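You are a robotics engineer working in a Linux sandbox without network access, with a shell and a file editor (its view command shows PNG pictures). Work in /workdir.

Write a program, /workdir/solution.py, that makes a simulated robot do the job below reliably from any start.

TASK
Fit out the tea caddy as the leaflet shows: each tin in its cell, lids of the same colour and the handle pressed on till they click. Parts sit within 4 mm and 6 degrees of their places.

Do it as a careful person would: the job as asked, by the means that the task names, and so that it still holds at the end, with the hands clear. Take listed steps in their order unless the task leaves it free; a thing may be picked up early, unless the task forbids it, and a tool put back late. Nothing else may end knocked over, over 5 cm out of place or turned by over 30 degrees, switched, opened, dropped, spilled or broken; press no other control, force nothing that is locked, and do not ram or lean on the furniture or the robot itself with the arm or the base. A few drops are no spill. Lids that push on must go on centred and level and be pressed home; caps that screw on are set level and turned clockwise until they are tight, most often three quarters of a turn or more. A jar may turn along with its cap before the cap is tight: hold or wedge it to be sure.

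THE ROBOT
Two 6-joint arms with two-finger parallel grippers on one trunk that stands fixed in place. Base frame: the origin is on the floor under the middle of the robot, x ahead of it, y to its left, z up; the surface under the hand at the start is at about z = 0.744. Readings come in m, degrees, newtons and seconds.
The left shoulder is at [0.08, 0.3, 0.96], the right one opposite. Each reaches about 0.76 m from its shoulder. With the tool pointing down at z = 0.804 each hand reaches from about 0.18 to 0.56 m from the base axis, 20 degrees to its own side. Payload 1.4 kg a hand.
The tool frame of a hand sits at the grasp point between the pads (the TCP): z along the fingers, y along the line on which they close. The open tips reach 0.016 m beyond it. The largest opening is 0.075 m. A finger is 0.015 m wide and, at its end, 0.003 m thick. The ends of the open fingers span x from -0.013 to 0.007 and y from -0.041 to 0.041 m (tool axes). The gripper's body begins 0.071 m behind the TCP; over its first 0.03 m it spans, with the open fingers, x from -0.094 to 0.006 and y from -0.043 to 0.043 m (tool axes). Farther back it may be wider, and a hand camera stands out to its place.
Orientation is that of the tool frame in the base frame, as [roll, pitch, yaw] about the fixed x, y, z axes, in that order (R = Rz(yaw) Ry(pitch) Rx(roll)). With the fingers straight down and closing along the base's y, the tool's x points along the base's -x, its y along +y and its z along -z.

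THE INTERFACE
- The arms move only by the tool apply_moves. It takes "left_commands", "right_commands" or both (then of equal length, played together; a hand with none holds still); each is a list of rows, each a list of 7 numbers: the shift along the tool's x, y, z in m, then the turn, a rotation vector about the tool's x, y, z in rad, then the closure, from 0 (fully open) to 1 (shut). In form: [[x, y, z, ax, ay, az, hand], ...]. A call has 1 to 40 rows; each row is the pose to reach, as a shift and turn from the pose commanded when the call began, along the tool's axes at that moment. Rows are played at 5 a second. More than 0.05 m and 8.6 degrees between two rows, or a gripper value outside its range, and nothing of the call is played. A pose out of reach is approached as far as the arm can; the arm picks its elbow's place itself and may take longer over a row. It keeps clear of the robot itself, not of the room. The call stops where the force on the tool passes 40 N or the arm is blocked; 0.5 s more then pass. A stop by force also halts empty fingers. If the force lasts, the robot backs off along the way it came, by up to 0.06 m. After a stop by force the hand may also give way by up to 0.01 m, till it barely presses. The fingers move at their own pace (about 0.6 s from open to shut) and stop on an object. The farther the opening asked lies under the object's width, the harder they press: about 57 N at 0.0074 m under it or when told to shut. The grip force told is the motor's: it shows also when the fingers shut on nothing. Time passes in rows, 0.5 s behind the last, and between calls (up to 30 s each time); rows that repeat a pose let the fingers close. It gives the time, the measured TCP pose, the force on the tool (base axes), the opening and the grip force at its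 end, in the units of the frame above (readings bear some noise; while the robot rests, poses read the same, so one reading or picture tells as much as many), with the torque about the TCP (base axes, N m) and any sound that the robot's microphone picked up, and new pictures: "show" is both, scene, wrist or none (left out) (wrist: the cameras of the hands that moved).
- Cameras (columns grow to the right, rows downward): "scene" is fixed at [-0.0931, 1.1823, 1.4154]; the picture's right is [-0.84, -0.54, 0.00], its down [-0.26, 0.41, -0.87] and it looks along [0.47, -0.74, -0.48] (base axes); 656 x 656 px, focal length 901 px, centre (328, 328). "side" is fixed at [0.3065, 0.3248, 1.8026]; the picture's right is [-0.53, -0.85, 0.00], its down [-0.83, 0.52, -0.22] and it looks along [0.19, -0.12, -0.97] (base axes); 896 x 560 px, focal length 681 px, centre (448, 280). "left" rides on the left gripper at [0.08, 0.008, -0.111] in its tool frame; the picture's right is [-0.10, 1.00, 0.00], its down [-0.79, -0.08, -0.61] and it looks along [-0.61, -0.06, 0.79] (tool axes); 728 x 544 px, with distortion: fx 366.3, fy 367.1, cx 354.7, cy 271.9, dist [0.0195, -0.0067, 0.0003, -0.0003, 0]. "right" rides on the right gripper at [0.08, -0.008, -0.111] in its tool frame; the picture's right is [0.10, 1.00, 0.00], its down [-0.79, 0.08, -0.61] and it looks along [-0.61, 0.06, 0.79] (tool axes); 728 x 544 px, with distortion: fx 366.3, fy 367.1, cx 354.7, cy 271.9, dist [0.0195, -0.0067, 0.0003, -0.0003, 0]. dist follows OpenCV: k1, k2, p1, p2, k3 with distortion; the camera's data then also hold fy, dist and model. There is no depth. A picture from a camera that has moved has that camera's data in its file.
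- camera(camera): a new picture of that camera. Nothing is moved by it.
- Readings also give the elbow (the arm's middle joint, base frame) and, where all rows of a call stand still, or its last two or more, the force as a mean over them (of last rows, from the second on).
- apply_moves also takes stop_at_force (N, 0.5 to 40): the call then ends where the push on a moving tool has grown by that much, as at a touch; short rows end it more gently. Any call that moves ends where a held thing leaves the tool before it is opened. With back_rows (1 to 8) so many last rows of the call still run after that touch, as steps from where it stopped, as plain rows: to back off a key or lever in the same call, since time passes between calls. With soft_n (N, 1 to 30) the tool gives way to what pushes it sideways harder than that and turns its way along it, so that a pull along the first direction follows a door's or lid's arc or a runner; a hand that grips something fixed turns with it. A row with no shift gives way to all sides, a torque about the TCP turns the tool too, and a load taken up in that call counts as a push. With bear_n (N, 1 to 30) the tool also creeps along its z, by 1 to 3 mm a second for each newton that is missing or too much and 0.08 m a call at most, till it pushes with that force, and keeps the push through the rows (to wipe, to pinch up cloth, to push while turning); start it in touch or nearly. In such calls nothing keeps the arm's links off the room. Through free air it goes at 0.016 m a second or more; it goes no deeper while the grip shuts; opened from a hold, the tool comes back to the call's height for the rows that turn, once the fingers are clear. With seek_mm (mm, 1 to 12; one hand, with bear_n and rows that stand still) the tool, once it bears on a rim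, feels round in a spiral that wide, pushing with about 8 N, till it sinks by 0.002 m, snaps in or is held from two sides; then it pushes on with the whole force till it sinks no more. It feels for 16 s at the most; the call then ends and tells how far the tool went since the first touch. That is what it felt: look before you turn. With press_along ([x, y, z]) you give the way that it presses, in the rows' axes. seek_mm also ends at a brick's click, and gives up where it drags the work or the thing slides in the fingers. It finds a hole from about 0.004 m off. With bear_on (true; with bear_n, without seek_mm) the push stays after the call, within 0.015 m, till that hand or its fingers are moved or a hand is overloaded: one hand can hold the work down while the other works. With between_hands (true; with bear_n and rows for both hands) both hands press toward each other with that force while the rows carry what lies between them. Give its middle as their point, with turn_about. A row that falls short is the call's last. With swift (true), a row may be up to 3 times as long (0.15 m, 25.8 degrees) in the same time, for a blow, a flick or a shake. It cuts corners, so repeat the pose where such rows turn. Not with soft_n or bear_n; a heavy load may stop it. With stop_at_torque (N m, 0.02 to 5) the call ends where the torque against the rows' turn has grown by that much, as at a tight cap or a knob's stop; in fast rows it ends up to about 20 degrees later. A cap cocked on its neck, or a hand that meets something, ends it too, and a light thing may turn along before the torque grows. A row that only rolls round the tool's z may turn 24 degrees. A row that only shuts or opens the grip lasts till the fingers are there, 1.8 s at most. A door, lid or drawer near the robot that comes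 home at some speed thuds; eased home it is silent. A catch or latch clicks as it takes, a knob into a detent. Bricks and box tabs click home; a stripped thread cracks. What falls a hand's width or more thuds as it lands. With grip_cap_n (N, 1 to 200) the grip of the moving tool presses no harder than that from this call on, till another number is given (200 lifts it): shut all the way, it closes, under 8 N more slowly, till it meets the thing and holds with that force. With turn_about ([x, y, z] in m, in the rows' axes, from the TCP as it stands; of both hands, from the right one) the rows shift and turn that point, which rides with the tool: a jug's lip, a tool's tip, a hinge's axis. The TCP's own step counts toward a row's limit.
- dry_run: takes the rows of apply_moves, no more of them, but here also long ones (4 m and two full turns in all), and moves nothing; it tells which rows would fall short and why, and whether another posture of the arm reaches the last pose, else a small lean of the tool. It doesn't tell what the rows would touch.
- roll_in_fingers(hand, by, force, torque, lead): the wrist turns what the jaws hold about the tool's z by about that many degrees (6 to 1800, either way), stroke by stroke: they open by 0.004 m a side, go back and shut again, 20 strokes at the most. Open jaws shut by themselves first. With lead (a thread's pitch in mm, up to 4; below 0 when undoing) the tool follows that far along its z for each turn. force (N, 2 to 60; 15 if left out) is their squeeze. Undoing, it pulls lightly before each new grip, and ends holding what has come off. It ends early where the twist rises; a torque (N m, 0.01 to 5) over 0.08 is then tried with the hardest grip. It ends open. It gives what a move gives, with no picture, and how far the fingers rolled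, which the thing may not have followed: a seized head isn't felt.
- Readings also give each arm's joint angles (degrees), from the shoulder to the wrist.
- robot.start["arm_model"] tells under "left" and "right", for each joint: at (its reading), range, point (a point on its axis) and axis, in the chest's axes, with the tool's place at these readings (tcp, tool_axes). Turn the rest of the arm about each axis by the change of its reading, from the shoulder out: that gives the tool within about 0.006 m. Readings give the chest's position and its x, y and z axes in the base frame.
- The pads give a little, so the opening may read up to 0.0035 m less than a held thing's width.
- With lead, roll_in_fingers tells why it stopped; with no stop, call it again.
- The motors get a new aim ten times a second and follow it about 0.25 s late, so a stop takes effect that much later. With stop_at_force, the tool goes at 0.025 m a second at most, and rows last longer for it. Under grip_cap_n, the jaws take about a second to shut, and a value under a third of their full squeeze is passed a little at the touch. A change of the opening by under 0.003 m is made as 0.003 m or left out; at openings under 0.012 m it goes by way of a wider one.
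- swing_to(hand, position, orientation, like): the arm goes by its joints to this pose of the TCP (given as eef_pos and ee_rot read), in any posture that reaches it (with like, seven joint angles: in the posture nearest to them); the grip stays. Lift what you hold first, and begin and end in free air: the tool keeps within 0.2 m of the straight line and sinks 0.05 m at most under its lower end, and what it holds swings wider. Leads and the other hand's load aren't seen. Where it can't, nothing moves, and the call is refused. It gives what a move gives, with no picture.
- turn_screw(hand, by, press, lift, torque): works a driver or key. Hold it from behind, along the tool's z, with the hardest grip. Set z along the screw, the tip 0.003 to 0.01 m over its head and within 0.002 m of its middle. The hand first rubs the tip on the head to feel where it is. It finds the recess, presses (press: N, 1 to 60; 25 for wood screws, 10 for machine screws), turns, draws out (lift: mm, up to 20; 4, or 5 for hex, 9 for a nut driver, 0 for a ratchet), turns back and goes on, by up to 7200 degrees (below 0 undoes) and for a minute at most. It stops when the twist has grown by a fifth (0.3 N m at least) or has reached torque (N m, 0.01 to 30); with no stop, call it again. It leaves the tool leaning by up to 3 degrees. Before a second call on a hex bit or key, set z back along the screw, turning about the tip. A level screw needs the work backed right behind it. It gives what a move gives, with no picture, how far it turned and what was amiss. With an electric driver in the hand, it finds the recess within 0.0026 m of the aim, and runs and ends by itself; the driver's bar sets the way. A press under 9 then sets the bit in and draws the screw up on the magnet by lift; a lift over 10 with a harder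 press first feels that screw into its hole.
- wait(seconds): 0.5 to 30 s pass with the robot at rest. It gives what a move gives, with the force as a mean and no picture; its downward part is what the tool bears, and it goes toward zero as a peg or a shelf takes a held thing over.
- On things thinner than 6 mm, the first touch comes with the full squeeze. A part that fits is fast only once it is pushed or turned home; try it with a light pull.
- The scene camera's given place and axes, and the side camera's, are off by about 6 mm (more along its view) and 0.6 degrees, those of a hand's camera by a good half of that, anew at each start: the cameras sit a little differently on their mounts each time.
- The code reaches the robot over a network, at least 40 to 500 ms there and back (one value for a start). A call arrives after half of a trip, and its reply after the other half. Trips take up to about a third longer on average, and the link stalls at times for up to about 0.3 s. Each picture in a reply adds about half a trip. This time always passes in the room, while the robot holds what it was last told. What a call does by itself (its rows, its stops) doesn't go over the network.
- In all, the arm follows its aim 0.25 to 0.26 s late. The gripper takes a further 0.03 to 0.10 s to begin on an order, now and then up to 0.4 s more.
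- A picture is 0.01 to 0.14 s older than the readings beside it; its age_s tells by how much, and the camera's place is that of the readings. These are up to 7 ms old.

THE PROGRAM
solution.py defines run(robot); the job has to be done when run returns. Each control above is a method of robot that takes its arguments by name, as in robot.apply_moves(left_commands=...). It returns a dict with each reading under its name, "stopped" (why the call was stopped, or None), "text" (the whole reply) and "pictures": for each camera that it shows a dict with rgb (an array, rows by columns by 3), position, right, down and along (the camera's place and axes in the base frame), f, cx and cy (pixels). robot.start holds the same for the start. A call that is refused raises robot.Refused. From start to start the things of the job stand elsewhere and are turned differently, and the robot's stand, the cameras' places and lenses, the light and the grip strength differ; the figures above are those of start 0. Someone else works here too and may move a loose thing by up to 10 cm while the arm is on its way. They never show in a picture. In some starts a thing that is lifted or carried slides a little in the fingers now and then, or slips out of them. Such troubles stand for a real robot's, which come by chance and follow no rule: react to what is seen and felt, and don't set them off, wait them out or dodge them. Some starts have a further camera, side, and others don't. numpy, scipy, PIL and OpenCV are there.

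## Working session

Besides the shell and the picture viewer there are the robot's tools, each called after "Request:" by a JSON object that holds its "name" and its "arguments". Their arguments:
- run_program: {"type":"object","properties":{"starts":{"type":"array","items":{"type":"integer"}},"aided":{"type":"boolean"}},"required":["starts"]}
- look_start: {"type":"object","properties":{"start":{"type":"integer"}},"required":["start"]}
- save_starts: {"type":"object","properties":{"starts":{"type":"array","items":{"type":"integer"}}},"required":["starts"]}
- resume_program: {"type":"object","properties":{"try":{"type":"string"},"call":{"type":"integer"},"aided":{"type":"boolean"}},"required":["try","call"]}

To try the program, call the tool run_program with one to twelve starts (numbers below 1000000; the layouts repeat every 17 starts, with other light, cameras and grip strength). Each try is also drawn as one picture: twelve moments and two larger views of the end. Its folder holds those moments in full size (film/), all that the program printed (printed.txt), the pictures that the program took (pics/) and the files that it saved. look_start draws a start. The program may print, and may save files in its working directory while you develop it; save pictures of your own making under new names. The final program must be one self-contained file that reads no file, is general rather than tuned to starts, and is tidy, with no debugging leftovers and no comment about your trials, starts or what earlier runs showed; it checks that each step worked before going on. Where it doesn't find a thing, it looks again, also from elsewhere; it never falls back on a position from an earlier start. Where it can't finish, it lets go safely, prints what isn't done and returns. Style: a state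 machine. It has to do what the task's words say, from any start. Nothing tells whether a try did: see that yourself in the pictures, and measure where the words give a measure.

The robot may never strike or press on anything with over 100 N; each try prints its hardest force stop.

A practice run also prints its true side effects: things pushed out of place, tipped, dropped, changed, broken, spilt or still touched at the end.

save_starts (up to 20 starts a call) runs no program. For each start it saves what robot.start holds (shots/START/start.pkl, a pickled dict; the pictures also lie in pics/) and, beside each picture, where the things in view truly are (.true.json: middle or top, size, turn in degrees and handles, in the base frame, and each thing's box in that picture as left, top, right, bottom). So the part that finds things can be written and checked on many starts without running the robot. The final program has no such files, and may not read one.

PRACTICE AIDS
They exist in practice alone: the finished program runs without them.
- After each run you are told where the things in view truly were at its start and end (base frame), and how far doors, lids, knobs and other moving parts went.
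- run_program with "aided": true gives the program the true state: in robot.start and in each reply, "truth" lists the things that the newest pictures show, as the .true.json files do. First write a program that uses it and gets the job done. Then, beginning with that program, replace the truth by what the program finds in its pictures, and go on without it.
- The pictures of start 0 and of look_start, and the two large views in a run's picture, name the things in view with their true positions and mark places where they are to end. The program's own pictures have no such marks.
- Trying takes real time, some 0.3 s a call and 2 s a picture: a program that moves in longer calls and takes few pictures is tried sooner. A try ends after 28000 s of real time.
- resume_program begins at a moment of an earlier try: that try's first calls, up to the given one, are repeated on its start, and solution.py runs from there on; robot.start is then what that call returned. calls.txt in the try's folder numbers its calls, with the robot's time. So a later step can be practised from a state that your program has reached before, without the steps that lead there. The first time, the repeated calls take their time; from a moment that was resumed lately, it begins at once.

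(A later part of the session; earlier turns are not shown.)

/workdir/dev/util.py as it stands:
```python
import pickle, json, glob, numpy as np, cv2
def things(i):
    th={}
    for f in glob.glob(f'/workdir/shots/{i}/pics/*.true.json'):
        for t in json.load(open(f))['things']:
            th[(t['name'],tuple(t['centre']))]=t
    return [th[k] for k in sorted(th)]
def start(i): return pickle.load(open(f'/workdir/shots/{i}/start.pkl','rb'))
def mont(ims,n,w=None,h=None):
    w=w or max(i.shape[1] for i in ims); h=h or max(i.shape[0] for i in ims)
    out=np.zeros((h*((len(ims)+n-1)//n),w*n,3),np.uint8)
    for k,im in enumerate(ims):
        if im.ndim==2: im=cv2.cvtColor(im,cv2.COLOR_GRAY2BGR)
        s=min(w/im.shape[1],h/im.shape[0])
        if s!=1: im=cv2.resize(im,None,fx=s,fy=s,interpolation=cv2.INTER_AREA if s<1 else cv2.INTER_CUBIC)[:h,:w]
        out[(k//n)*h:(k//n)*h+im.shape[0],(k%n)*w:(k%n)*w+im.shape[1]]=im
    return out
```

```bash
cd /workdir && cat > dev/base0.py <<'E'
import numpy as np, pickle, cv2, time
from scipy.spatial.transform import Rotation as Rot
np.set_printoptions(precision=4,suppress=True,linewidth=200)
def rotv(v): return Rot.from_rotvec(np.asarray(v,float)).as_matrix()
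def logr(R): return Rot.from_matrix(R).as_rotvec()
def Rz(a): return rotv([0,0,a])
def Ry(a): return rotv([0,a,0])
def Rx(a): return rotv([a,0,0])
DOWN=np.diag([-1.,1,-1])
def ori(yaw,tilt=0): return Rz(np.radians(yaw))@Ry(-np.radians(tilt))@DOWN
def pose(r,h): return np.array(r[h+'_eef_pos']),Rot.from_euler('xyz',r[h+'_ee_rot'],degrees=True).as_matrix()
class Bot:
    def __init__(s,robot):
        s.r=robot;s.last=robot.start;s.cmd={h:pose(robot.start,h) for h in('left','right')};s.g={'left':0.,'right':0.};s.log=[]
    def go(s,h,p=None,R=None,g=None,step=.04,ang=8,hold=0,show=None,tag='',**kw):
        p0,R0=s.cmd[h]; p=p0 if p is None else np.array(p,float); R=R0 if R is None else R
        if g is not None: s.g[h]=g
        d=R0.T@(p-p0);w=logr(R0.T@R)
        n=max(1,int(np.ceil(max(np.linalg.norm(d)/step,np.degrees(np.linalg.norm(w))/ang))))
        rows=[[*map(float,d*k/n),*map(float,w*k/n),s.g[h]] for k in range(1,n+1)]
        rows+=[rows[-1]]*hold
        if show: kw['show']=show
        t=time.time()
        r=s.r.apply_moves(**{h+'_commands':rows},**kw)
        s.cmd[h]=(p,R);s.last=r
        pm,Rm=pose(r,h)
        print(len(s.log),tag,h,'t',r['time_s'],'cmd',p,'err',(pm-p)*1000,np.degrees(logr(Rm@R.T)).round(1),'F',r[h+'_contact_force'],'w',r[h+'_width'],r[h+'_grasp_force'],'q',r[h+'_joint angles'],r['stopped'],'real',round(time.time()-t,1))
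        s.log.append((tag,h,p,R,r))
        return r
    def save(s): pickle.dump(s.log,open('log.pkl','wb'))
E
cat dev/base0.py > solution.py; cat >> solution.py <<'E'
def run(robot):
    b=Bot(robot)
    print([a for a in dir(robot) if not a.startswith('_')])
    print(robot.start.get('truth')[:2])
    try:
        r=b.go('left',[.50,.19,.90],ori(6,0),show='wrist',hold=2); print(r['text']); print(list(r))
        b.go('left',[.527,.186,.83],ori(6,10),show='wrist',hold=2)
        b.go('left',[.527,.186,.83],ori(6,10),g=.93,show='wrist',hold=2)
        b.go('left',[.527,.186,.86],ori(-84,0),g=0,show='both',hold=2)
        b.go('left',[.40,.30,.95],ori(0,0),g=1,show='wrist',hold=2)
        b.go('right',[.50,-.04,.92],ori(3,20),show='wrist',hold=2)
        r=robot.dry_run(right_commands=[[-.15,0,0.1,0,0,0,0]]); print(r)
        b.go('right',[.55,-.044,.83],ori(3,20),g=0,show='both',hold=2)
        b.go('right',[.55,-.044,.83],ori(3,20),g=1,show='wrist',hold=2)
        r=robot.camera(camera='side'); print(r['text'],list(r)); b.log.append(('side',0,0,0,r))
        b.go('right',[.50,-.12,.80],ori(20,10),hold=2)
        b.go('right',[.50,-.12,.768],ori(20,10),step=.01,hold=2,show='both')
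        r=b.go('right',[.57,-.12,.768],ori(20,10),step=.004,stop_at_force=20,show='both'); print(r['text'])
        r=b.go('right',hold=2); print(r['text'])
        r=robot.camera(camera='side'); b.log.append(('side',0,0,0,r))
    finally:
        b.save()
E
```

```text
(no output)
```

Request:
{"name": "run_program", "arguments": {"starts": [0], "aided": true}}

```text
start 0: the program ran to its end; ended at 27 s after 15 calls; force stops 0; side effects: caddy cross0 is still touched; picture: runs/002_start0/film.png
truly, at the start (base frame, m): tea caddy middle [0.527, 0.186, 0.766], turned -84.0 degrees; long divider middle [0.655, -0.04, 0.768], turned -87.0 degrees; short divider middle [0.575, -0.044, 0.768], turned -87.0 degrees; short divider middle [0.615, -0.042, 0.768], turned -87.0 degrees; green tea tin middle [0.339, 0.387, 0.779], turned -168.0 degrees; red tea tin middle [0.451, 0.381, 0.779], turned 99.0 degrees; yellow tea tin middle [0.641, 0.268, 0.779], turned -166.0 degrees; blue tea tin middle [0.653, 0.123, 0.779], turned 71.0 degrees; orange tea tin middle [0.385, 0.247, 0.779], turned 168.0 degrees; purple tea tin middle [0.548, 0.367, 0.779], turned 20.0 degrees; green tin lid middle [0.42, -0.048, 0.751], turned 166.0 degrees; red tin lid middle [0.346, 0.524, 0.751], turned -77.0 degrees; yellow tin lid middle [0.392, 0.08, 0.751], turned 52.0 degrees; blue tin lid middle [0.473, -0.18, 0.751], turned 81.0 degrees; orange tin lid middle [0.362, -0.2, 0.751], turned 71.0 degrees; purple tin lid middle [0.378, 0.165, 0.751], turned 25.0 degrees
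truly, at the end (base frame, m): tea caddy middle [0.527, 0.186, 0.766], turned -84.0 degrees; long divider middle [0.658, -0.038, 0.768], turned -86.0 degrees; short divider middle [0.579, -0.042, 0.768], turned -86.0 degrees; short divider middle [0.618, -0.04, 0.768], turned -86.0 degrees; green tea tin middle [0.339, 0.387, 0.779], turned -168.0 degrees; red tea tin middle [0.451, 0.381, 0.779], turned 99.0 degrees; yellow tea tin middle [0.641, 0.268, 0.779], turned -166.0 degrees; blue tea tin middle [0.653, 0.123, 0.779], turned 71.0 degrees; orange tea tin middle [0.385, 0.247, 0.779], turned 168.0 degrees; purple tea tin middle [0.548, 0.367, 0.779], turned 20.0 degrees; green tin lid middle [0.42, -0.048, 0.751], turned 166.0 degrees; red tin lid middle [0.346, 0.524, 0.751], turned -77.0 degrees; yellow tin lid middle [0.392, 0.08, 0.751], turned 52.0 degrees; blue tin lid middle [0.473, -0.18, 0.751], turned 81.0 degrees; orange tin lid middle [0.362, -0.2, 0.751], turned 71.0 degrees; purple tin lid middle [0.378, 0.165, 0.751], turned 25.0 degrees
, 98.5, 24.8] None real 3.3
taken ['stopped', 'text', 'taken', 'truth', 'pictures']
9  right t 19.3 cmd [ 0.5  -0.12  0.8 ] err [ -3.3  -2.6 -13.4] [-1.3  1.6 -1.3] F [11.8, 5.8, -1.9] w 0.0 39.7 q [22.2, 56.6, 0.0, 64.4, 50.9, 91.2, 3.4] None real 1.3
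10  right t 21.1 cmd [ 0.5   -0.12   0.768] err [3.4 0.3 7.8] [-0.4 -0.8 -1.2] F [3.0, 0.9, 2.0] w 0.0 40.1 q [22.3, 56.6, 0.0, 66.9, 46.0, 91.2, 3.3] None real 2.6
11  right t 25.2 cmd [ 0.57  -0.12   0.768] err [-7.7  1.1 15.1] [-0.4 -1.2 -0.6] F [-6.1, -1.6, 3.3] w 0.0 39.4 q [20.1, 80.5, 0.0, 17.9, 70.7, 90.9, 0.6] None real 5.8
time_s: 25.2
left_eef_pos: [0.4019, 0.2984, 0.946]
left_ee_rot: [179.6, -0.6, 178.9]
left_contact_force: [2.9, -0.6, -0.2]
left_torque: [0.05, -0.04, -0.08]
left_width: 0.0
left_grasp_force: 40.2
left_joint angles: [0.5, 26.2, 0.0, 80.0, 74.4, 90.4, -0.6]
left_elbow: [0.1969, 0.2988, 1.1968]
right_eef_pos: [0.5623, -0.1189, 0.7831]
right_ee_rot: [-179.2, 11.0, -160.5]
right_contact_force: [-6.1, -1.6, 3.3]
right_torque: [0.01, -0.15, -0.12]
right_width: 0.0
right_grasp_force: 39.4
right_joint angles: [20.1, 80.5, 0.0, 17.9, 70.7, 90.9, 0.6]
right_elbow: [0.3231, -0.2039, 1.0041]
right hand out of reach, approached as far as the arm can: row 17 (row 17: the arm can't take that pose from this posture; short by 0.005 m and 0.0 degrees)
right joints allow a turn about the tool's z of: [120.0, -120.0]
chest position: [-0.0001, 0.0, 0.9601]
chest axes: [[1.0, 0.0, 0.0], [0.0, 1.0, 0.0], [0.0, 0.0, 1.0]]
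12  right t 26.4 cmd [ 0.57  -0.12   0.768] err [-7.7  1.1 15.1] [-0.4 -1.2 -0.6] F [-6.4, -1.5, 3.2] w 0.0 39.7 q [20.1, 80.5, 0.0, 17.9, 70.7, 90.9, 0.6] None real 1.8
time_s: 26.4
left_eef_pos: [0.4019, 0.2984, 0.946]
left_ee_rot: [179.6, -0.6, 178.9]
left_contact_force: [3.0, -1.3, -0.6]
left_mean force: [3.3, -0.47, -0.15]
left_torque: [0.02, -0.02, -0.06]
left_width: 0.0
left_grasp_force: 40.7
left_joint angles: [0.5, 26.2, 0.0, 80.0, 74.4, 90.4, -0.6]
left_elbow: [0.1969, 0.2988, 1.1968]
right_eef_pos: [0.5623, -0.1189, 0.7831]
right_ee_rot: [-179.2, 11.0, -160.5]
right_contact_force: [-6.4, -1.5, 3.2]
right_mean force: [-6.22, -1.16, 3.42]
right_torque: [-0.01, -0.16, -0.11]
right_width: 0.0
right_grasp_force: 39.7
right_joint angles: [20.1, 80.5, 0.0, 17.9, 70.7, 90.9, 0.6]
right_elbow: [0.3231, -0.2039, 1.0041]
right joints allow a turn about the tool's z of: [120.0, -120.0]
chest position: [-0.0001, 0.0, 0.9601]
chest axes: [[1.0, 0.0, 0.0], [0.0, 1.0, 0.0], [0.0, 0.0, 1.0]]
```

```bash
cd /workdir/runs/002_start0 && ls . pics film && cat calls.txt | cut -c1-200 && head -48 printed.txt | cut -c1-420
```

```text
.:
calls.txt
film
film.png
log.pkl
pics
printed.txt
solution.py

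film:
00_0s.png
01_5s.png
02_5s.png
03_9s.png
04_14s.png
05_14s.png
06_16s.png
07_16s.png
08_21s.png
09_25s.png
10_25s.png
11_27s.png

pics:
000_left.json
000_left.png
000_right.json
000_right.png
000_scene.json
000_scene.png
000_side.json
000_side.png
001_left.json
001_left.png
002_left.json
002_left.png
003_left.json
003_left.png
005_left.json
005_left.png
005_scene.json
005_scene.png
006_left.json
006_left.png
007_right.json
007_right.png
010_right.json
010_right.png
010_scene.json
010_scene.png
011_right.json
011_right.png
012_side.json
012_side.png
014_right.json
014_right.png
014_scene.json
014_scene.png
015_right.json
015_right.png
015_scene.json
015_scene.png
017_side.json
017_side.png
1 2.2 s apply_moves
2 3.6 s apply_moves
3 5.2 s apply_moves
4 8.7 s apply_moves
5 11.9 s apply_moves
6 14.2 s apply_moves
7 14.3 s dry_run
8 15.9 s apply_moves
9 17.6 s apply_moves
10 17.7 s camera
11 19.3 s apply_moves
12 21.1 s apply_moves
13 25.2 s apply_moves
14 26.4 s apply_moves
15 26.5 s camera
['Refused', 'start']
[{'name': 'tea caddy', 'centre': [0.527, 0.186, 0.766], 'size': [0.21, 0.129, 0.044], 'yaw': -84.0, 'tilt': 0, 'foot_top_z': [0.744, 0.788]}, {'name': 'long divider', 'centre': [0.655, -0.04, 0.768], 'size': [0.178, 0.005, 0.038], 'yaw': -87.0, 'tilt': 0, 'foot_top_z': [0.749, 0.787]}]
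0  left t 2.2 cmd [0.5  0.19 0.9 ] err [7.2 0.9 0.5] [-0.1 -1.9 -0.5] F [-11.3, 3.5, -3.4] w 0.0751 0.0 q [12.1, 58.9, 0.0, 34.5, 84.8, 90.3, 17.6] None real 2.8
time_s: 2.2
left_eef_pos: [0.5072, 0.1909, 0.9005]
left_ee_rot: [-179.7, 1.9, -174.5]
left_contact_force: [-11.3, 3.5, -3.4]
left_mean force: [-9.37, 2.47, -2.93]
left_torque: [-0.01, -0.26, -0.11]
left_width: 0.0751
left_grasp_force: 0.0
left_joint angles: [12.1, 58.9, 0.0, 34.5, 84.8, 90.3, 17.6]
left_elbow: [0.3001, 0.2481, 1.097]
right_eef_pos: [0.2685, -0.0429, 0.9678]
right_ee_rot: [-179.8, 0.4, -178.7]
right_contact_force: [0.8, 0.5, -0.5]
right_mean force: [-0.24, 0.15, -0.06]
right_torque: [0.0, -0.01, -0.02]
right_width: 0.0751
right_grasp_force: 0.2
right_joint angles: [45.8, 19.5, 0.0, 84.3, 76.0, 90.4, 44.5]
right_elbow: [0.1348, -0.222, 1.2089]
left joints allow a turn about the tool's z of: [140.0, -100.0]
chest position: [-0.0001, 0.0, 0.9601]
chest axes: [[1.0, 0.0, 0.0], [0.0, 1.0, 0.0], [0.0, 0.0, 1.0]]
['stopped', 'text', 'time_s', 'left_eef_pos', 'left_ee_rot', 'left_contact_force', 'left_mean force', 'left_torque', 'left_width', 'left_grasp_force', 'left_joint angles', 'left_elbow', 'right_eef_pos', 'right_ee_rot', 'right_contact_force', 'right_mean force', 'right_torque', 'right_width', 'right_grasp_force', 'right_joint angles', 'right_elbow', "left joints allow a turn about the tool's z of", 'chest position', '
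1  left t 3.6 cmd [0.527 0.186 0.83 ] err [ -4.9   0.7 -13.7] [-0.1  2.2 -0.4] F [13.4, -2.4, -0.6] w 0.0751 0.0 q [13.0, 55.9, 0.0, 58.8, 58.0, 92.5, 18.4] None real 1.8
2  left t 5.2 cmd [0.527 0.186 0.83 ] err [ -4.    0.3 -13.6] [-0.2  2.  -0.4] F [12.4, -2.1, -1.4] w 0.0059 0.0 q [13.0, 55.9, 0.0, 58.8, 57.7, 92.5, 18.4] None real 2.0
3  left t 8.7 cmd [0.527 0.186 0.86 ] err [5.7 0.6 3.9] [-0.3 -1.4  1.5] F [4.9, -1.2, 1.5] w 0.0751 0.0 q [18.2, 58.4, 0.0, 44.0, 76.1, 90.2, -64.3] None real 4.5
4  left t 11.9 cmd [0.4  0.3  0.95] err [ 2.  -1.5 -4.1] [ 0.4  0.6 -1.3] F [2.9, -0.4, 0.4] w 0.0 40.2 q [0.6, 26.2, 0.0, 80.0, 74.4, 90.4, -0.7] None real 3.6
5  right t 14.2 cmd [ 0.5  -0.04  0.92] err [-8.7  2.3  6. ] [ 0.8  0.8 -0.3] F [-13.3, -6.6, -3.4] w 0.0751 0.1 q [31.8, 49.3, 0.0, 46.4, 67.0, 98.5, 27.9] None real 2.6
{'stopped': None, 'text': "right hand would fall short: row 1 (row 1: the arm can't take that pose from this posture; short by 0.152 m and 0.0 degrees; no clear posture reaches the last pose from here)", 'right hand would fall short': "row 1 (row 1: the arm can't take that pose from this posture; short by 0.152 m and 0.0 degrees; no clear posture reaches the last pose from here)", 'truth': [{'name': 'tea caddy', 'cen
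6  right t 15.9 cmd [ 0.55  -0.044  0.83 ] err [-9.3 -0.6  3.9] [-0.3  0.9 -0.5] F [-13.0, -6.8, -0.8] w 0.0751 0.1 q [28.6, 65.0, 0.0, 37.8, 60.1, 98.5, 24.8] None real 2.5
7  right t 17.6 cmd [ 0.55  -0.044  0.83 ] err [-6.8  0.8  5.3] [ 0.1  0.3 -0.5] F [-12.0, -6.5, -0.3] w 0.0 40.0 q [28.6, 65.0, 0.0, 37.6, 59.6, 98.5, 24.8] None real 3.3
taken ['stopped', 'text', 'taken', 'truth', 'pictures']
9  right t 19.3 cmd [ 0.5  -0.12  0.8 ] err [ -3.3  -2.6 -13.4] [-1.3  1.6 -1.3] F [11.8, 5.8, -1.9] w 0.0 39.7 q [22.2, 56.6, 0.0, 64.4, 50.9, 91.2, 3.4] None real 1.3
10  right t 21.1 cmd [ 0.5   -0.12   0.768] err [3.4 0.3 7.8] [-0.4 -0.8 -1.2] F [3.0, 0.9, 2.0] w 0.0 40.1 q [22.3, 56.6, 0.0, 66.9, 46.0, 91.2, 3.3] None real 2.6
11  right t 25.2 cmd [ 0.57  -0.12   0.768] err [-7.7  1.1 15.1] [-0.4 -1.2 -0.6] F [-6.1, -1.6, 3.3] w 0.0 39.4 q [20.1, 80.5, 0.0, 17.9, 70.7, 90.9, 0.6] None real 5.8
time_s: 25.2
left_eef_pos: [0.4019, 0.2984, 0.946]
left_ee_rot: [179.6, -0.6, 178.9]
left_contact_force: [2.9, -0.6, -0.2]
left_torque: [0.05, -0.04, -0.08]
left_width: 0.0
left_grasp_force: 40.2
left_joint angles: [0.5, 26.2, 0.0, 80.0, 74.4, 90.4, -0.6]
left_elbow: [0.1969, 0.2988, 1.1968]
right_eef_pos: [0.5623, -0.1189, 0.7831]
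```

View /workdir/runs/002_start0/film.png

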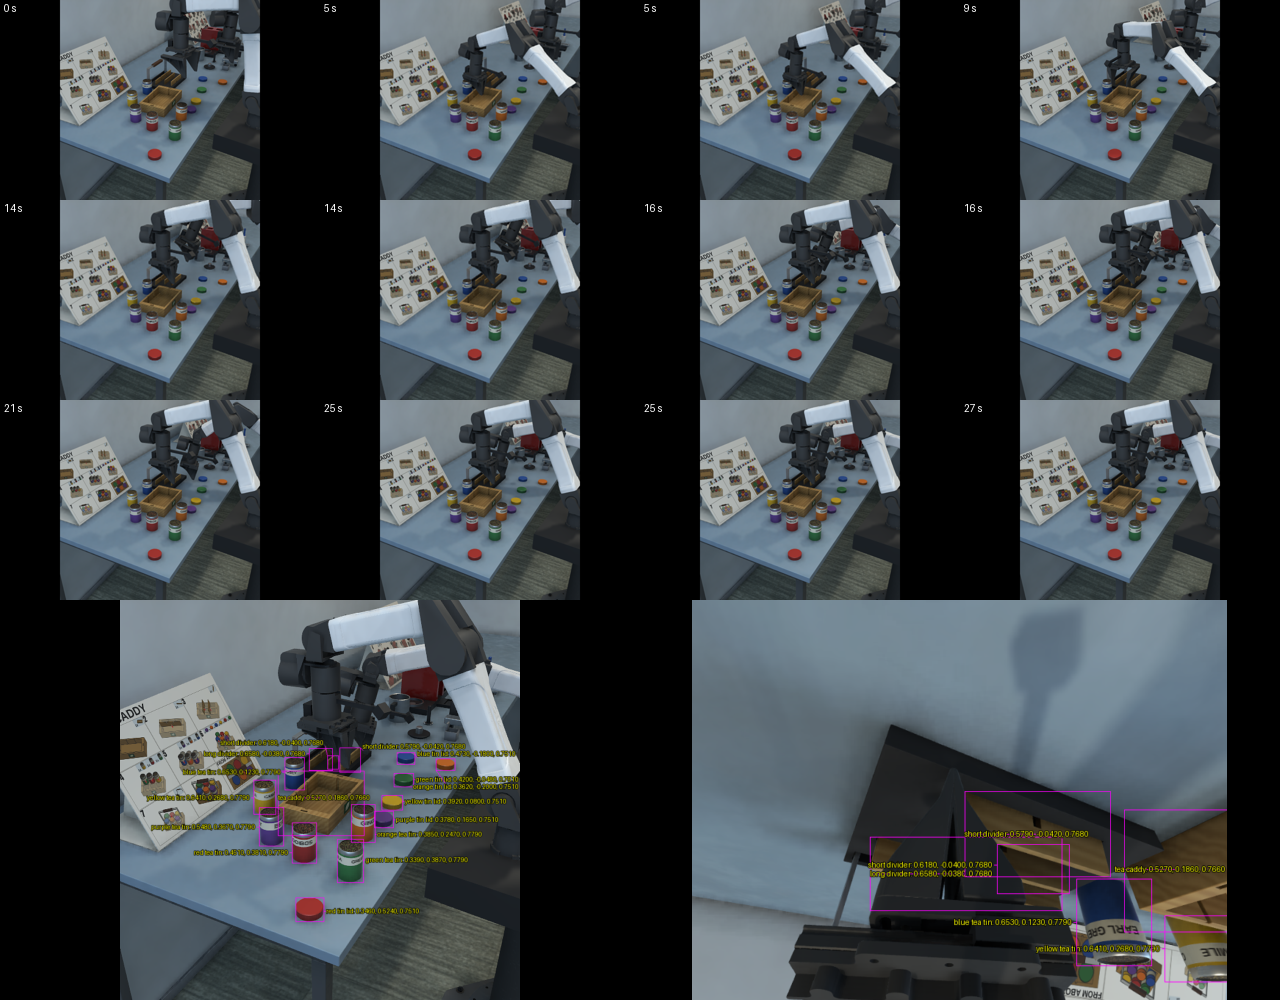

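```bash
cd /workdir && cat > /tmp/c.py <<'E'
import sys; sys.path.insert(0,'/workdir/dev')
from util import *
d='/workdir/runs/002_start0/pics/'
cv2.imwrite('/workdir/v/a.png',mont([cv2.imread(d+f+'.png') for f in ('002_left','003_left','005_left','007_right','010_right','011_right')],2))
E
python3 /tmp/c.py
```

```text
(no output)
```

View /workdir/v/a.png

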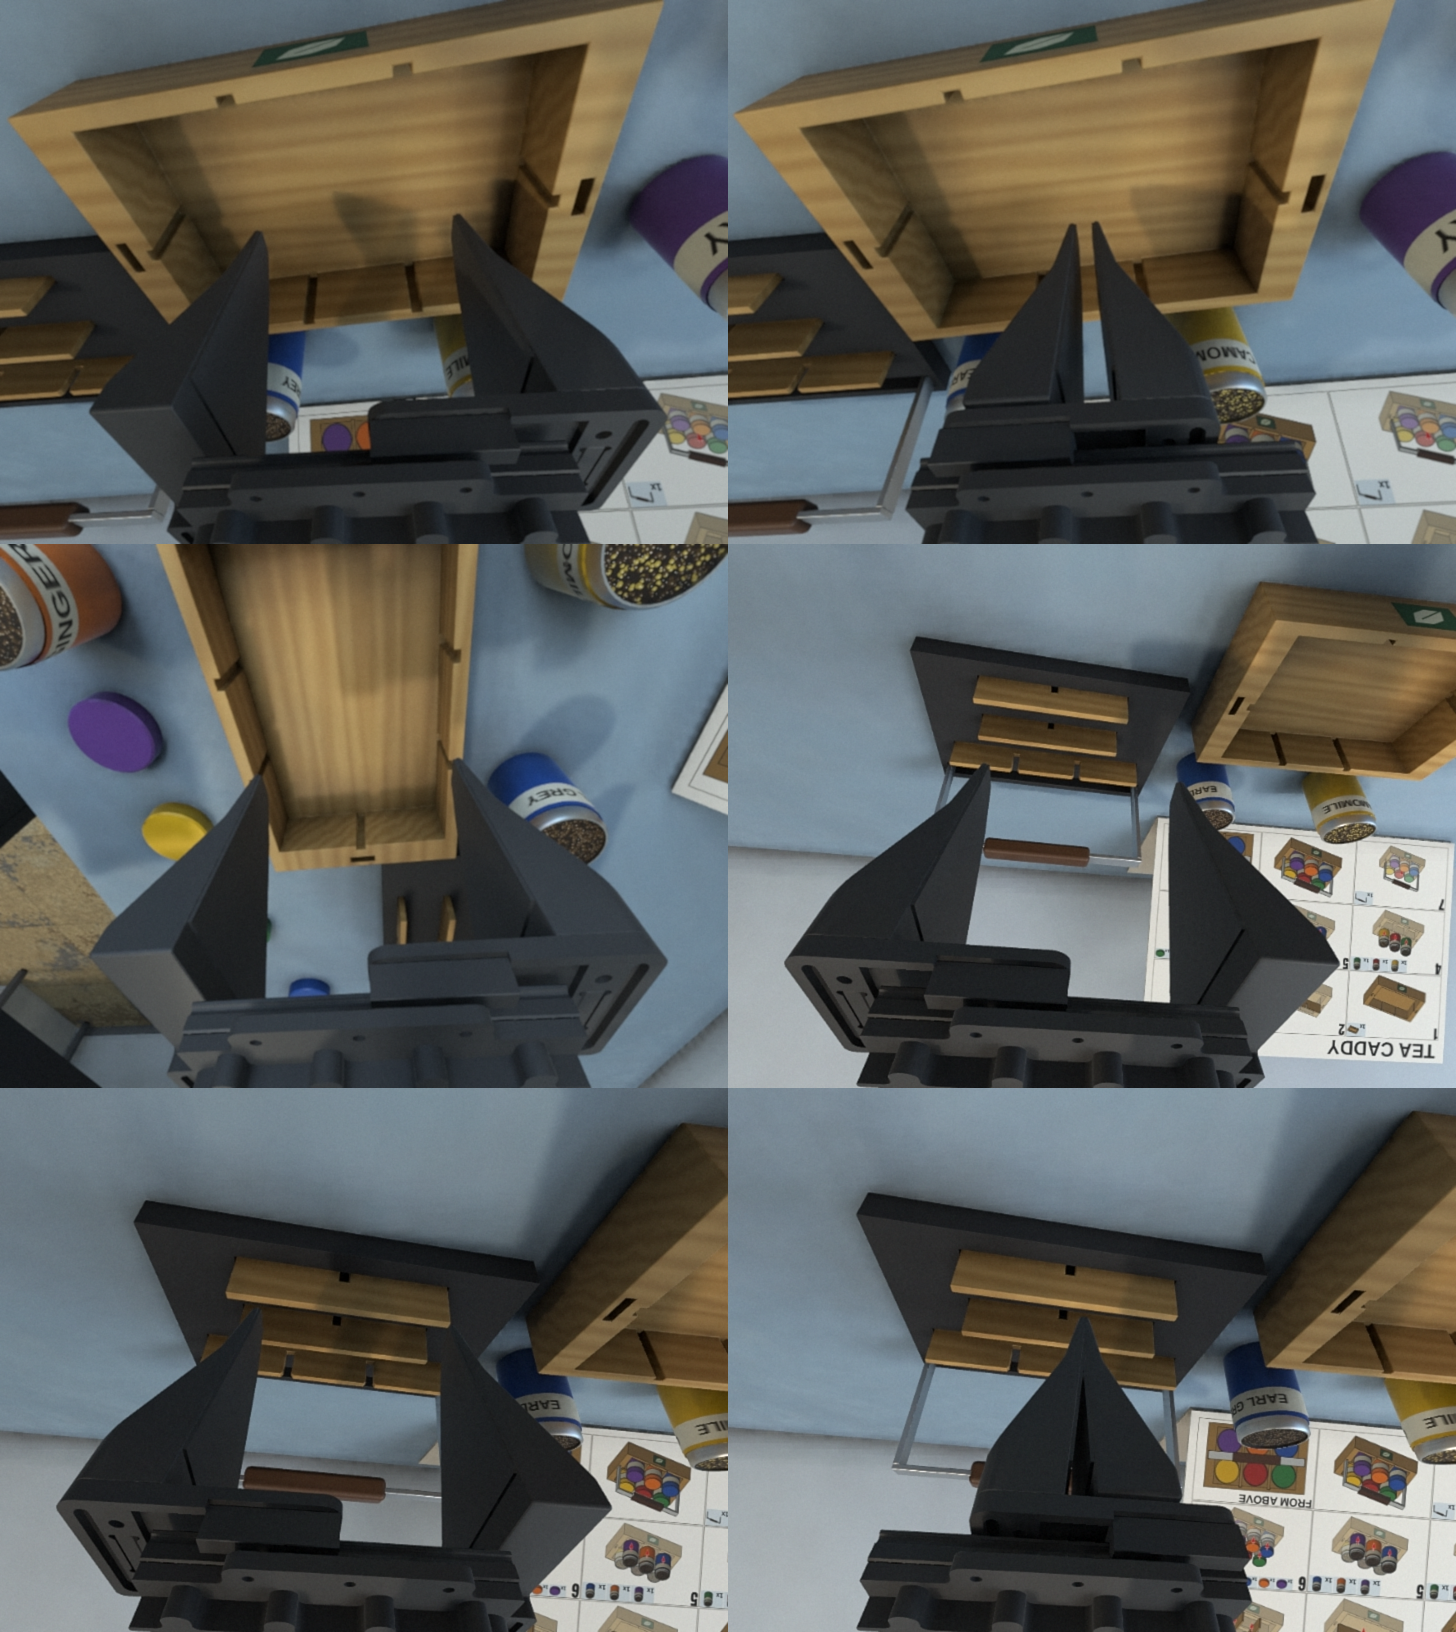

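```bash
cd /workdir && cat > dev/base1.py <<'E'
import numpy as np, pickle, cv2, time
from scipy.spatial.transform import Rotation as Rot
np.set_printoptions(precision=4,suppress=True,linewidth=200)
def rotv(v): return Rot.from_rotvec(np.asarray(v,float)).as_matrix()
def logr(R): return Rot.from_matrix(R).as_rotvec()
def Rz(a): c,s=np.cos(a),np.sin(a); return np.array([[c,-s,0],[s,c,0],[0,0,1]])
def Ry(a): c,s=np.cos(a),np.sin(a); return np.array([[c,0,s],[0,1,0],[-s,0,c]])
def Rx(a): c,s=np.cos(a),np.sin(a); return np.array([[1,0,0],[0,c,-s],[0,s,c]])
DOWN=np.diag([-1.,1,-1])
def ori(yaw,tilt=0): return Rz(np.radians(yaw))@Ry(-np.radians(tilt))@DOWN
def pose(r,h): return np.array(r[h+'_eef_pos']),Rot.from_euler('xyz',r[h+'_ee_rot'],degrees=True).as_matrix()
SH={'left':np.array([.06,.3,.9601]),'right':np.array([.06,-.3,.9601])}
T0=np.array([[0,0,1.],[0,1,0],[-1,0,0]])
def fk(h,q):
    R=Rz(q[0]);p=SH[h]+R@[.02,0,0]
    R=R@Ry(q[1]);p=p+R@[0,0,.264]
    R=R@Ry(q[2]);p=p+R@[.245,0,.06]
    R=R@Ry(q[3]);p=p+R@[.074,0,0]
    R=R@Rz(-q[4])@Rx(q[5]);p=p+R@[.1663,0,-.044]
    return p,R@T0
def ik(h,p,R):
    W=p-R@[.044,0,.1663]-SH[h]
    q1=np.arctan2(W[1],W[0]);M=Rz(-q1)@R@T0.T;d=M[:,0]
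    q5=-np.arcsin(d[1]);phi=np.arctan2(-d[2],d[0])
    N=Rz(q5)@Ry(-phi)@M;q6=np.arctan2(N[2,1],N[1,1])
    x=np.hypot(W[0],W[1])-.02-.074*np.cos(phi);z=W[2]+.074*np.sin(phi)
    a=.264;b=np.hypot(.245,.06);c=(x*x+z*z-a*a-b*b)/(2*a*b)
    if c>1: return None
    e=np.arccos(c);q2=np.arctan2(x,z)-np.arctan2(b*np.sin(e),a+b*np.cos(e));q3=e-np.arctan2(.245,.06)
    return np.array([q1,q2,q3,phi-q2-q3,q5,q6])
def qread(r,h):
    q=np.array(r[h+'_joint angles'])[[0,1,3,4,5,6]]-[0,0,90,0,90,0]
    return np.radians(q*([-1,1,1,1,-1,-1] if h=='left' else 1))
class Bot:
    def __init__(s,robot):
        s.r=robot;s.last=robot.start;s.cmd={h:pose(robot.start,h) for h in('left','right')};s.g={'left':0.,'right':0.};s.log=[]
        s.q={h:ik(h,*s.cmd[h]) for h in s.cmd}
    def goq(s,tq,g=None,n=None,hold=0,show=None,tag='',**kw):
        if g: s.g.update(g)
        if n is None: n=max(1,int(np.ceil(max(np.degrees(np.abs(tq[h]-s.q[h])).sum() for h in tq)/7)))
        n=min(n,40-hold)
        for h in tq:
            p0,R0=s.cmd[h];rows=[]
            for k in range(1,n+1):
                p,R=fk(h,s.q[h]+(tq[h]-s.q[h])*k/n)
                rows.append([*map(float,R0.T@(p-p0)),*map(float,logr(R0.T@R)),s.g[h]])
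            kw[h+'_commands']=rows+[rows[-1]]*hold
            s.cmd[h]=(p,R);s.q[h]=tq[h].copy()
        if show: kw['show']=show
        r=s.r.apply_moves(**kw);s.last=r
        s.log.append((tag,{h:s.q[h].copy() for h in s.q},r))
        if r['stopped']: print(len(s.log),r['text'])
        return r
    def save(s): pickle.dump(s.log,open('log.pkl','wb'))
E
cat dev/base1.py > solution.py; cat >> solution.py <<'E'
def run(robot):
    b=Bot(robot); t0=time.time()
    T={t['name']:t for t in robot.start['truth']}
    c=np.array(T['tea caddy']['centre']); d=np.array(T['long divider']['centre'])
    rng=np.random.default_rng(1)
    def view(h,c,zlo,zhi):
        while 1:
            v=c-SH[h];az=np.degrees(np.arctan2(v[1],v[0]))
            R=ori(az+rng.uniform(-80,80),rng.uniform(-5,30))@Rx(rng.uniform(-.15,.15))
            z=rng.uniform(zlo,zhi);a=R@[-.42,0,.907]
            p=c-a*(z+.11)/-a[2]-R@[.08,0,-.111]
            q=ik(h,p,R)
            if q is not None and p[2]>c[2]+zlo and abs(q[3])<1.45 and q[2]>-1.15 and abs(q[5])<1.9: return q
    try:
        home=dict(b.q); hr=home['right'].copy(); hr[0]=0; hl=home['left'].copy(); hl[0]=0.3
        b.goq({'right':hr})
        for i in range(14):
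            b.goq({'left':view('left',c,.11,.16)},g={'left':[0,.5,.93][i%3]},show='wrist',tag='cad',hold=1)
        v=c-SH['left'];az=np.degrees(np.arctan2(v[1],v[0]))
        q0=ik('left',c+[-.02,0,.10],ori(az,18))
        q1=ik('right',np.array([.45,-.3,.92]),ori(0,10))
        b.goq({'left':q0,'right':q1},tag='st0')
        sg=np.array([1,1,-1,1,1,1])
        seq=list(np.arange(.5,3.1,.5))+[3.1,3.2,3.3,3.4,3.5,3.6,3.6,3.6]+list(np.arange(3,-3.1,-.5))+[-3.1,-3.2,-3.3,-3.4,-3.5,-3.6,-3.6]+[0,3,0,-3,0,6,0]
        for i,k in enumerate(seq):
            b.goq({'left':q0+np.radians(k)*sg,'right':q1+np.radians(k)*sg},n=2 if abs(k)>5 or k==0 else 1,tag='st')
            if i%3==0:
                b.log.append(('pic',dict(b.q),robot.camera(camera='left')))
        b.goq({'left':hl})
        for i in range(10):
            b.goq({'right':view('right',d,.14,.18)},g={'right':[0,.5,.93][i%3]},show='wrist',tag='rack',hold=1)
    finally:
        b.save(); print('real',time.time()-t0)
E
```

```text
(no output)
```

Request:
{"name": "run_program", "arguments": {"starts": [9,13,7], "aided": true}}

```text
start 9: the program ran to its end; ended at 194 s after 82 calls; force stops 0; side effects: none; picture: runs/003_start9/film.png
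truly, at the start (base frame, m): tea caddy middle [0.532, 0.142, 0.768], turned -85.0 degrees; long divider middle [0.615, -0.157, 0.77], turned -94.0 degrees; short divider middle [0.535, -0.152, 0.77], turned -94.0 degrees; short divider middle [0.575, -0.155, 0.77], turned -94.0 degrees; green tea tin middle [0.657, 0.455, 0.782], turned 79.0 degrees; red tea tin middle [0.642, 0.352, 0.782], turned -136.0 degrees; yellow tea tin middle [0.397, 0.436, 0.782], turned -161.0 degrees; blue tea tin middle [0.461, 0.336, 0.782], turned -121.0 degrees; orange tea tin middle [0.362, 0.212, 0.782], turned -99.0 degrees; purple tea tin middle [0.706, 0.245, 0.782], turned 144.0 degrees; green tin lid middle [0.473, -0.024, 0.753], turned -21.0 degrees; red tin lid middle [0.381, 0.341, 0.753], turned -87.0 degrees; yellow tin lid middle [0.39, -0.049, 0.753], turned -98.0 degrees; blue tin lid middle [0.401, -0.21, 0.753], turned -92.0 degrees; orange tin lid middle [0.381, -0.13, 0.753], turned -61.0 degrees; purple tin lid middle [0.394, 0.092, 0.753], turned -21.0 degrees
truly, at the end (base frame, m): tea caddy middle [0.532, 0.142, 0.768], turned -85.0 degrees; long divider middle [0.615, -0.157, 0.77], turned -94.0 degrees; short divider middle [0.535, -0.152, 0.77], turned -94.0 degrees; short divider middle [0.575, -0.155, 0.77], turned -94.0 degrees; green tea tin middle [0.657, 0.455, 0.782], turned 79.0 degrees; red tea tin middle [0.642, 0.352, 0.782], turned -136.0 degrees; yellow tea tin middle [0.397, 0.436, 0.782], turned -161.0 degrees; blue tea tin middle [0.461, 0.336, 0.782], turned -121.0 degrees; orange tea tin middle [0.362, 0.212, 0.782], turned -99.0 degrees; purple tea tin middle [0.706, 0.245, 0.782], turned 144.0 degrees; green tin lid middle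 [0.473, -0.024, 0.753], turned -21.0 degrees; red tin lid middle [0.381, 0.341, 0.753], turned -87.0 degrees; yellow tin lid middle [0.39, -0.049, 0.753], turned -98.0 degrees; blue tin lid middle [0.401, -0.21, 0.753], turned -92.0 degrees; orange tin lid middle [0.381, -0.13, 0.753], turned -61.0 degrees; purple tin lid middle [0.394, 0.092, 0.753], turned -21.0 degrees
real 204.87301206588745

start 13: the program ran to its end; ended at 186 s after 82 calls; force stops 0; side effects: none; picture: runs/003_start13/film.png
truly, at the start (base frame, m): tea caddy middle [0.462, 0.107, 0.757], turned -81.0 degrees; long divider middle [0.609, -0.185, 0.759], turned -80.0 degrees; short divider middle [0.53, -0.198, 0.759], turned -80.0 degrees; short divider middle [0.57, -0.191, 0.759], turned -80.0 degrees; green tea tin middle [0.286, 0.414, 0.77], turned 126.0 degrees; red tea tin middle [0.567, 0.496, 0.77], turned 149.0 degrees; yellow tea tin middle [0.499, 0.297, 0.77], turned -113.0 degrees; blue tea tin middle [0.367, 0.309, 0.77], turned -40.0 degrees; orange tea tin middle [0.485, 0.46, 0.77], turned 160.0 degrees; purple tea tin middle [0.617, 0.233, 0.77], turned 11.0 degrees; green tin lid middle [0.313, 0.01, 0.742], turned -88.0 degrees; red tin lid middle [0.323, 0.122, 0.742], turned 144.0 degrees; yellow tin lid middle [0.441, -0.211, 0.742], turned -70.0 degrees; blue tin lid middle [0.34, -0.068, 0.742], turned -172.0 degrees; orange tin lid middle [0.742, -0.163, 0.742], turned 178.0 degrees; purple tin lid middle [0.28, 0.271, 0.742], turned -127.0 degrees
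truly, at the end (base frame, m): tea caddy middle [0.476, 0.058, 0.757], turned -81.0 degrees; long divider middle [0.609, -0.185, 0.759], turned -80.0 degrees; short divider middle [0.53, -0.198, 0.759], turned -80.0 degrees; short divider middle [0.57, -0.191, 0.759], turned -80.0 degrees; green tea tin middle [0.286, 0.414, 0.77], turned 126.0 degrees; red tea tin middle [0.567, 0.496, 0.77], turned 149.0 degrees; yellow tea tin middle [0.499, 0.297, 0.77], turned -113.0 degrees; blue tea tin middle [0.367, 0.309, 0.77], turned -40.0 degrees; orange tea tin middle [0.485, 0.46, 0.77], turned 160.0 degrees; purple tea tin middle [0.617, 0.233, 0.77], turned 11.0 degrees; green tin lid middle [0.313, 0.01, 0.742], turned -88.0 degrees; red tin lid middle [0.323, 0.122, 0.742], turned 144.0 degrees; yellow tin lid middle [0.441, -0.211, 0.742], turned -70.0 degrees; blue tin lid middle [0.34, -0.068, 0.742], turned -172.0 degrees; orange tin lid middle [0.742, -0.163, 0.742], turned 178.0 degrees; purple tin lid middle [0.28, 0.271, 0.742], turned -127.0 degrees
real 200.76667165756226

start 7: the program ran to its end; ended at 207 s after 82 calls; force stops 0; side effects: none; picture: runs/003_start7/film.png
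truly, at the start (base frame, m): tea caddy middle [0.534, 0.052, 0.756], turned -96.0 degrees; long divider middle [0.62, -0.194, 0.758], turned -86.0 degrees; short divider middle [0.54, -0.2, 0.758], turned -86.0 degrees; short divider middle [0.58, -0.197, 0.758], turned -86.0 degrees; green tea tin middle [0.421, 0.395, 0.769], turned -47.0 degrees; red tea tin middle [0.655, 0.363, 0.769], turned 42.0 degrees; yellow tea tin middle [0.402, 0.172, 0.769], turned 159.0 degrees; blue tea tin middle [0.592, 0.257, 0.769], turned 1.0 degrees; orange tea tin middle [0.39, 0.261, 0.769], turned -178.0 degrees; purple tea tin middle [0.473, 0.258, 0.769], turned 76.0 degrees; green tin lid middle [0.366, -0.048, 0.741], turned 89.0 degrees; red tin lid middle [0.672, 0.071, 0.741], turned 164.0 degrees; yellow tin lid middle [0.458, -0.363, 0.741], turned -97.0 degrees; blue tin lid middle [0.381, -0.259, 0.741], turned 170.0 degrees; orange tin lid middle [0.453, -0.255, 0.741], turned -99.0 degrees; purple tin lid middle [0.41, 0.028, 0.741], turned 3.0 degrees
truly, at the end (base frame, m): tea caddy middle [0.534, 0.052, 0.756], turned -96.0 degrees; long divider middle [0.62, -0.194, 0.758], turned -86.0 degrees; short divider middle [0.54, -0.2, 0.758], turned -86.0 degrees; short divider middle [0.58, -0.197, 0.758], turned -86.0 degrees; green tea tin middle [0.421, 0.395, 0.769], turned -47.0 degrees; red tea tin middle [0.655, 0.363, 0.769], turned 42.0 degrees; yellow tea tin middle [0.402, 0.172, 0.769], turned 159.0 degrees; blue tea tin middle [0.592, 0.257, 0.769], turned 1.0 degrees; orange tea tin middle [0.39, 0.261, 0.769], turned -178.0 degrees; purple tea tin middle [0.473, 0.258, 0.769], turned 76.0 degrees; green tin lid middle [0.366, -0.048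, 0.741], turned 89.0 degrees; red tin lid middle [0.672, 0.071, 0.741], turned 164.0 degrees; yellow tin lid middle [0.458, -0.363, 0.741], turned -97.0 degrees; blue tin lid middle [0.381, -0.259, 0.741], turned 170.0 degrees; orange tin lid middle [0.453, -0.255, 0.741], turned -99.0 degrees; purple tin lid middle [0.41, 0.028, 0.741], turned 3.0 degrees
real 210.56229543685913
```

```bash
cd /workdir && python3 -c "import matplotlib; print(matplotlib.__version__)"; pip list 2>/dev/null | head -40; which gcc g++; cat > /tmp/c.py <<'E'
import sys; sys.path.insert(0,'/workdir/dev')
from util import *
from base1 import *
np.set_printoptions(precision=1,floatmode='fixed',sign=' ')
L=pickle.load(open('/workdir/runs/003_start9/log.pkl','rb'))
q0=None
for tag,qc,r in L:
    if tag=='pic': continue
    if tag=='st0': q0=qc
    if tag in('st','st0'):
        print('%5.1f'%np.degrees(qc['left'][0]-q0['left'][0]),np.degrees(qread(r,'left')-q0['left']),np.degrees(qread(r,'right')-q0['right']))
    elif tag=='cad':
        h='left';print(np.degrees(qread(r,h)-qc[h]),(fk(h,qread(r,h))[0]-pose(r,h)[0])*1000)
E
python3 /tmp/c.py
```

```text
[ 0.4  1.3 -1.1  1.0  0.5 -1.0] [-0.2  0.1 -0.1]
[-0.5 -1.6  2.0 -1.2 -1.0 -1.0] [ 0.0  0.2 -0.3]
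[-0.5  1.7 -1.1  1.1 -0.5  0.8] [ 0.1  0.1 -0.0]
[ 0.6 -1.4  1.7 -1.3  0.8 -0.9] [ 0.1  0.1 -0.3]
[ 0.5 -1.2  0.8 -0.6  0.8  1.0] [ 0.1  0.3 -0.5]
[-0.4  2.1 -1.4  1.3 -0.9 -0.9] [-0.0 -0.4  0.4]
[ 0.7  1.1 -0.8  1.0  0.9  1.1] [-0.0  0.1  0.2]
[-0.5 -1.5  1.1 -0.8 -0.8 -1.1] [ 0.4  0.3  0.6]
[ 0.2  1.7 -1.5  1.4  0.5  0.8] [ 0.1 -0.3 -0.0]
[-0.5 -1.2  0.6 -0.3 -0.2  1.1] [-0.1 -0.2  0.3]
[-0.7  1.9 -1.0  0.9 -1.1 -1.3] [-0.2 -0.1 -0.2]
[ 0.6  1.5  1.4 -1.0  1.1  1.1] [ 0.2  0.3  0.3]
[ 0.3 -1.3  1.1 -0.7  1.0  0.8] [ 0.2  0.2 -0.1]
[-0.2 -1.4  0.9  1.3 -0.8 -0.7] [ 0.0 -0.3  0.4]
  0.0 [-0.5  2.0 -0.8  1.4 -0.8 -1.9] [-0.3 -1.3  1.4  1.1  0.3 -1.0]
  0.5 [-0.0  2.1 -0.7  1.1 -0.4 -0.6] [ 0.0 -0.8  0.8  1.0  0.2 -0.3]
  1.0 [ 0.5  2.1 -0.7  1.1  0.1  0.1] [ 0.8 -0.2  0.1  1.0  0.5  0.4]
  1.5 [ 1.0  2.1 -0.7  1.2  0.7  0.4] [ 1.1  0.5 -0.6  1.1  0.9  0.8]
  2.0 [ 1.5  2.1 -0.7  1.2  1.1  0.8] [ 1.6  0.8 -0.9  1.2  1.5  1.3]
  2.5 [ 2.0  2.2 -1.4  1.8  1.6  1.6] [ 2.0  1.2 -1.2  1.6  1.7  1.7]
  3.0 [ 2.5  2.2 -1.9  2.2  2.3  1.9] [ 2.6  1.6 -1.5  1.9  2.2  2.3]
  3.1 [ 2.5  2.2 -1.9  2.3  2.5  2.0] [ 2.7  2.0 -2.0  2.3  2.4  2.5]
  3.2 [ 2.5  2.2 -1.9  2.3  2.5  2.0] [ 2.7  2.0 -2.0  2.5  2.4  2.5]
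  3.3 [ 2.7  2.2 -1.9  2.3  2.5  2.2] [ 2.7  2.0 -2.0  2.5  2.4  2.6]
  3.4 [ 2.8  2.2 -2.4  2.8  2.5  2.3] [ 2.7  2.0 -2.0  2.5  2.4  2.6]
  3.5 [ 3.0  2.2 -2.4  2.9  2.8  2.5] [ 3.1  2.2 -2.1  2.7  2.9  3.0]
  3.6 [ 3.1  2.2 -2.4  2.9  2.9  2.6] [ 3.1  2.3 -2.3  2.8  3.0  3.1]
  3.6 [ 3.1  2.2 -2.4  2.9  2.9  2.7] [ 3.1  2.3 -2.3  2.8  3.0  3.1]
  3.6 [ 3.1  2.2 -2.4  2.9  2.9  2.7] [ 3.1  2.3 -2.3  2.8  3.0  3.1]
  3.0 [ 3.0  2.2 -2.4  2.9  2.8  2.6] [ 3.0  2.3 -2.2  2.8  2.9  3.0]
  2.5 [ 2.8  2.2 -2.3  2.8  2.8  2.6] [ 2.8  2.3 -2.2  2.7  2.9  3.0]
  2.0 [ 2.6  2.2 -2.3  2.8  2.7  2.5] [ 2.3  2.2 -2.0  2.6  2.5  2.8]
  1.5 [ 1.9  2.1 -2.3  2.4  2.1  2.2] [ 2.0  2.2 -2.0  2.6  2.3  2.3]
  1.0 [ 1.6  2.1 -2.1  2.0  1.8  1.8] [ 1.2  2.1 -1.3  1.7  1.5  1.6]
  0.5 [ 1.0  2.1 -1.4  1.5  1.3  1.3] [ 0.9  2.1 -1.0  1.4  1.2  1.4]
  0.0 [ 0.5  2.0 -0.4  0.8  0.7  0.9] [ 0.3  1.7 -0.7  1.0  0.5  0.8]
 -0.5 [ 0.1  1.9 -0.4  0.6  0.3  0.5] [-0.2  1.0 -0.0  0.5  0.3  0.3]
 -1.0 [-0.5  1.1 -0.0  0.3 -0.3 -0.3] [-0.7  0.5  0.7 -0.2 -0.5 -0.3]
 -1.5 [-1.0  0.5  0.9 -0.6 -0.8 -0.6] [-1.0  0.2  1.0 -0.6 -0.7 -0.6]
 -2.0 [-1.4  0.2  0.9 -0.9 -1.1 -0.9] [-1.6 -0.1  1.2 -0.9 -1.3 -1.1]
 -2.5 [-2.0 -0.7  2.1 -1.6 -1.9 -1.8] [-2.1 -1.0  2.2 -1.9 -1.7 -1.6]
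 -3.0 [-2.5 -1.0  2.2 -1.9 -2.4 -2.0] [-2.7 -1.1  2.2 -2.0 -2.3 -2.0]
 -3.1 [-2.6 -1.0  2.2 -2.0 -2.5 -2.2] [-2.7 -1.2  2.2 -2.0 -2.6 -2.1]
 -3.2 [-2.7 -1.0  2.2 -2.0 -2.6 -2.2] [-2.9 -1.2  2.2 -2.0 -2.6 -2.3]
 -3.3 [-2.8 -1.0  2.2 -2.0 -2.6 -2.3] [-3.0 -1.2  2.3 -2.1 -2.7 -2.4]
 -3.4 [-3.0 -1.2  2.5 -2.4 -2.8 -2.4] [-3.0 -1.4  2.4 -2.2 -2.7 -2.5]
 -3.5 [-3.0 -1.3  2.5 -2.4 -2.8 -2.4] [-3.1 -1.5  2.5 -2.3 -2.8 -2.5]
 -3.6 [-3.2 -1.6  2.9 -2.6 -3.1 -2.9] [-3.1 -1.5  2.6 -2.5 -2.9 -2.6]
 -3.6 [-3.2 -1.6  2.9 -2.7 -3.2 -3.1] [-3.1 -1.5  2.6 -2.5 -2.9 -2.6]
  0.0 [-0.2 -1.4  1.5 -1.2 -1.0 -1.1] [-0.2 -1.3  1.3 -1.2 -0.8 -0.9]
  3.0 [ 2.9  1.0 -0.8  1.3  1.7  1.8] [ 2.7  1.7 -1.4  1.4  1.7  1.6]
  0.0 [ 0.2  0.9 -0.3  1.0  0.9  0.9] [-0.1  1.5 -0.7  1.1  0.8  0.7]
 -3.0 [-2.7 -1.2  2.4 -1.2 -1.8 -1.6] [-3.2 -1.6  2.4 -1.6 -1.7 -2.1]
  0.0 [-0.2 -1.2  2.0 -1.3 -1.0 -1.1] [-0.3 -1.7  1.8 -1.3 -0.9 -1.1]
  6.0 [ 5.9  4.9 -4.9  4.8  4.4  4.5] [ 5.8  4.8 -4.4  4.4  4.5  4.4]
  0.0 [-0.1  2.1 -1.3  2.2  1.3  1.1] [ 0.0  1.7 -0.6  1.3  1.5  1.3]Traceback (most recent call last):
  File "<string>", line 1, in <module>
    import matplotlib; print(matplotlib.__version__)
    ^^^^^^^^^^^^^^^^^
ModuleNotFoundError: No module named 'matplotlib'
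which: no gcc in (/usr/local/sbin:/usr/local/bin:/usr/sbin:/usr/bin:/sbin:/bin)
which: no g++ in (/usr/local/sbin:/usr/local/bin:/usr/sbin:/usr/bin:/sbin:/bin)
```

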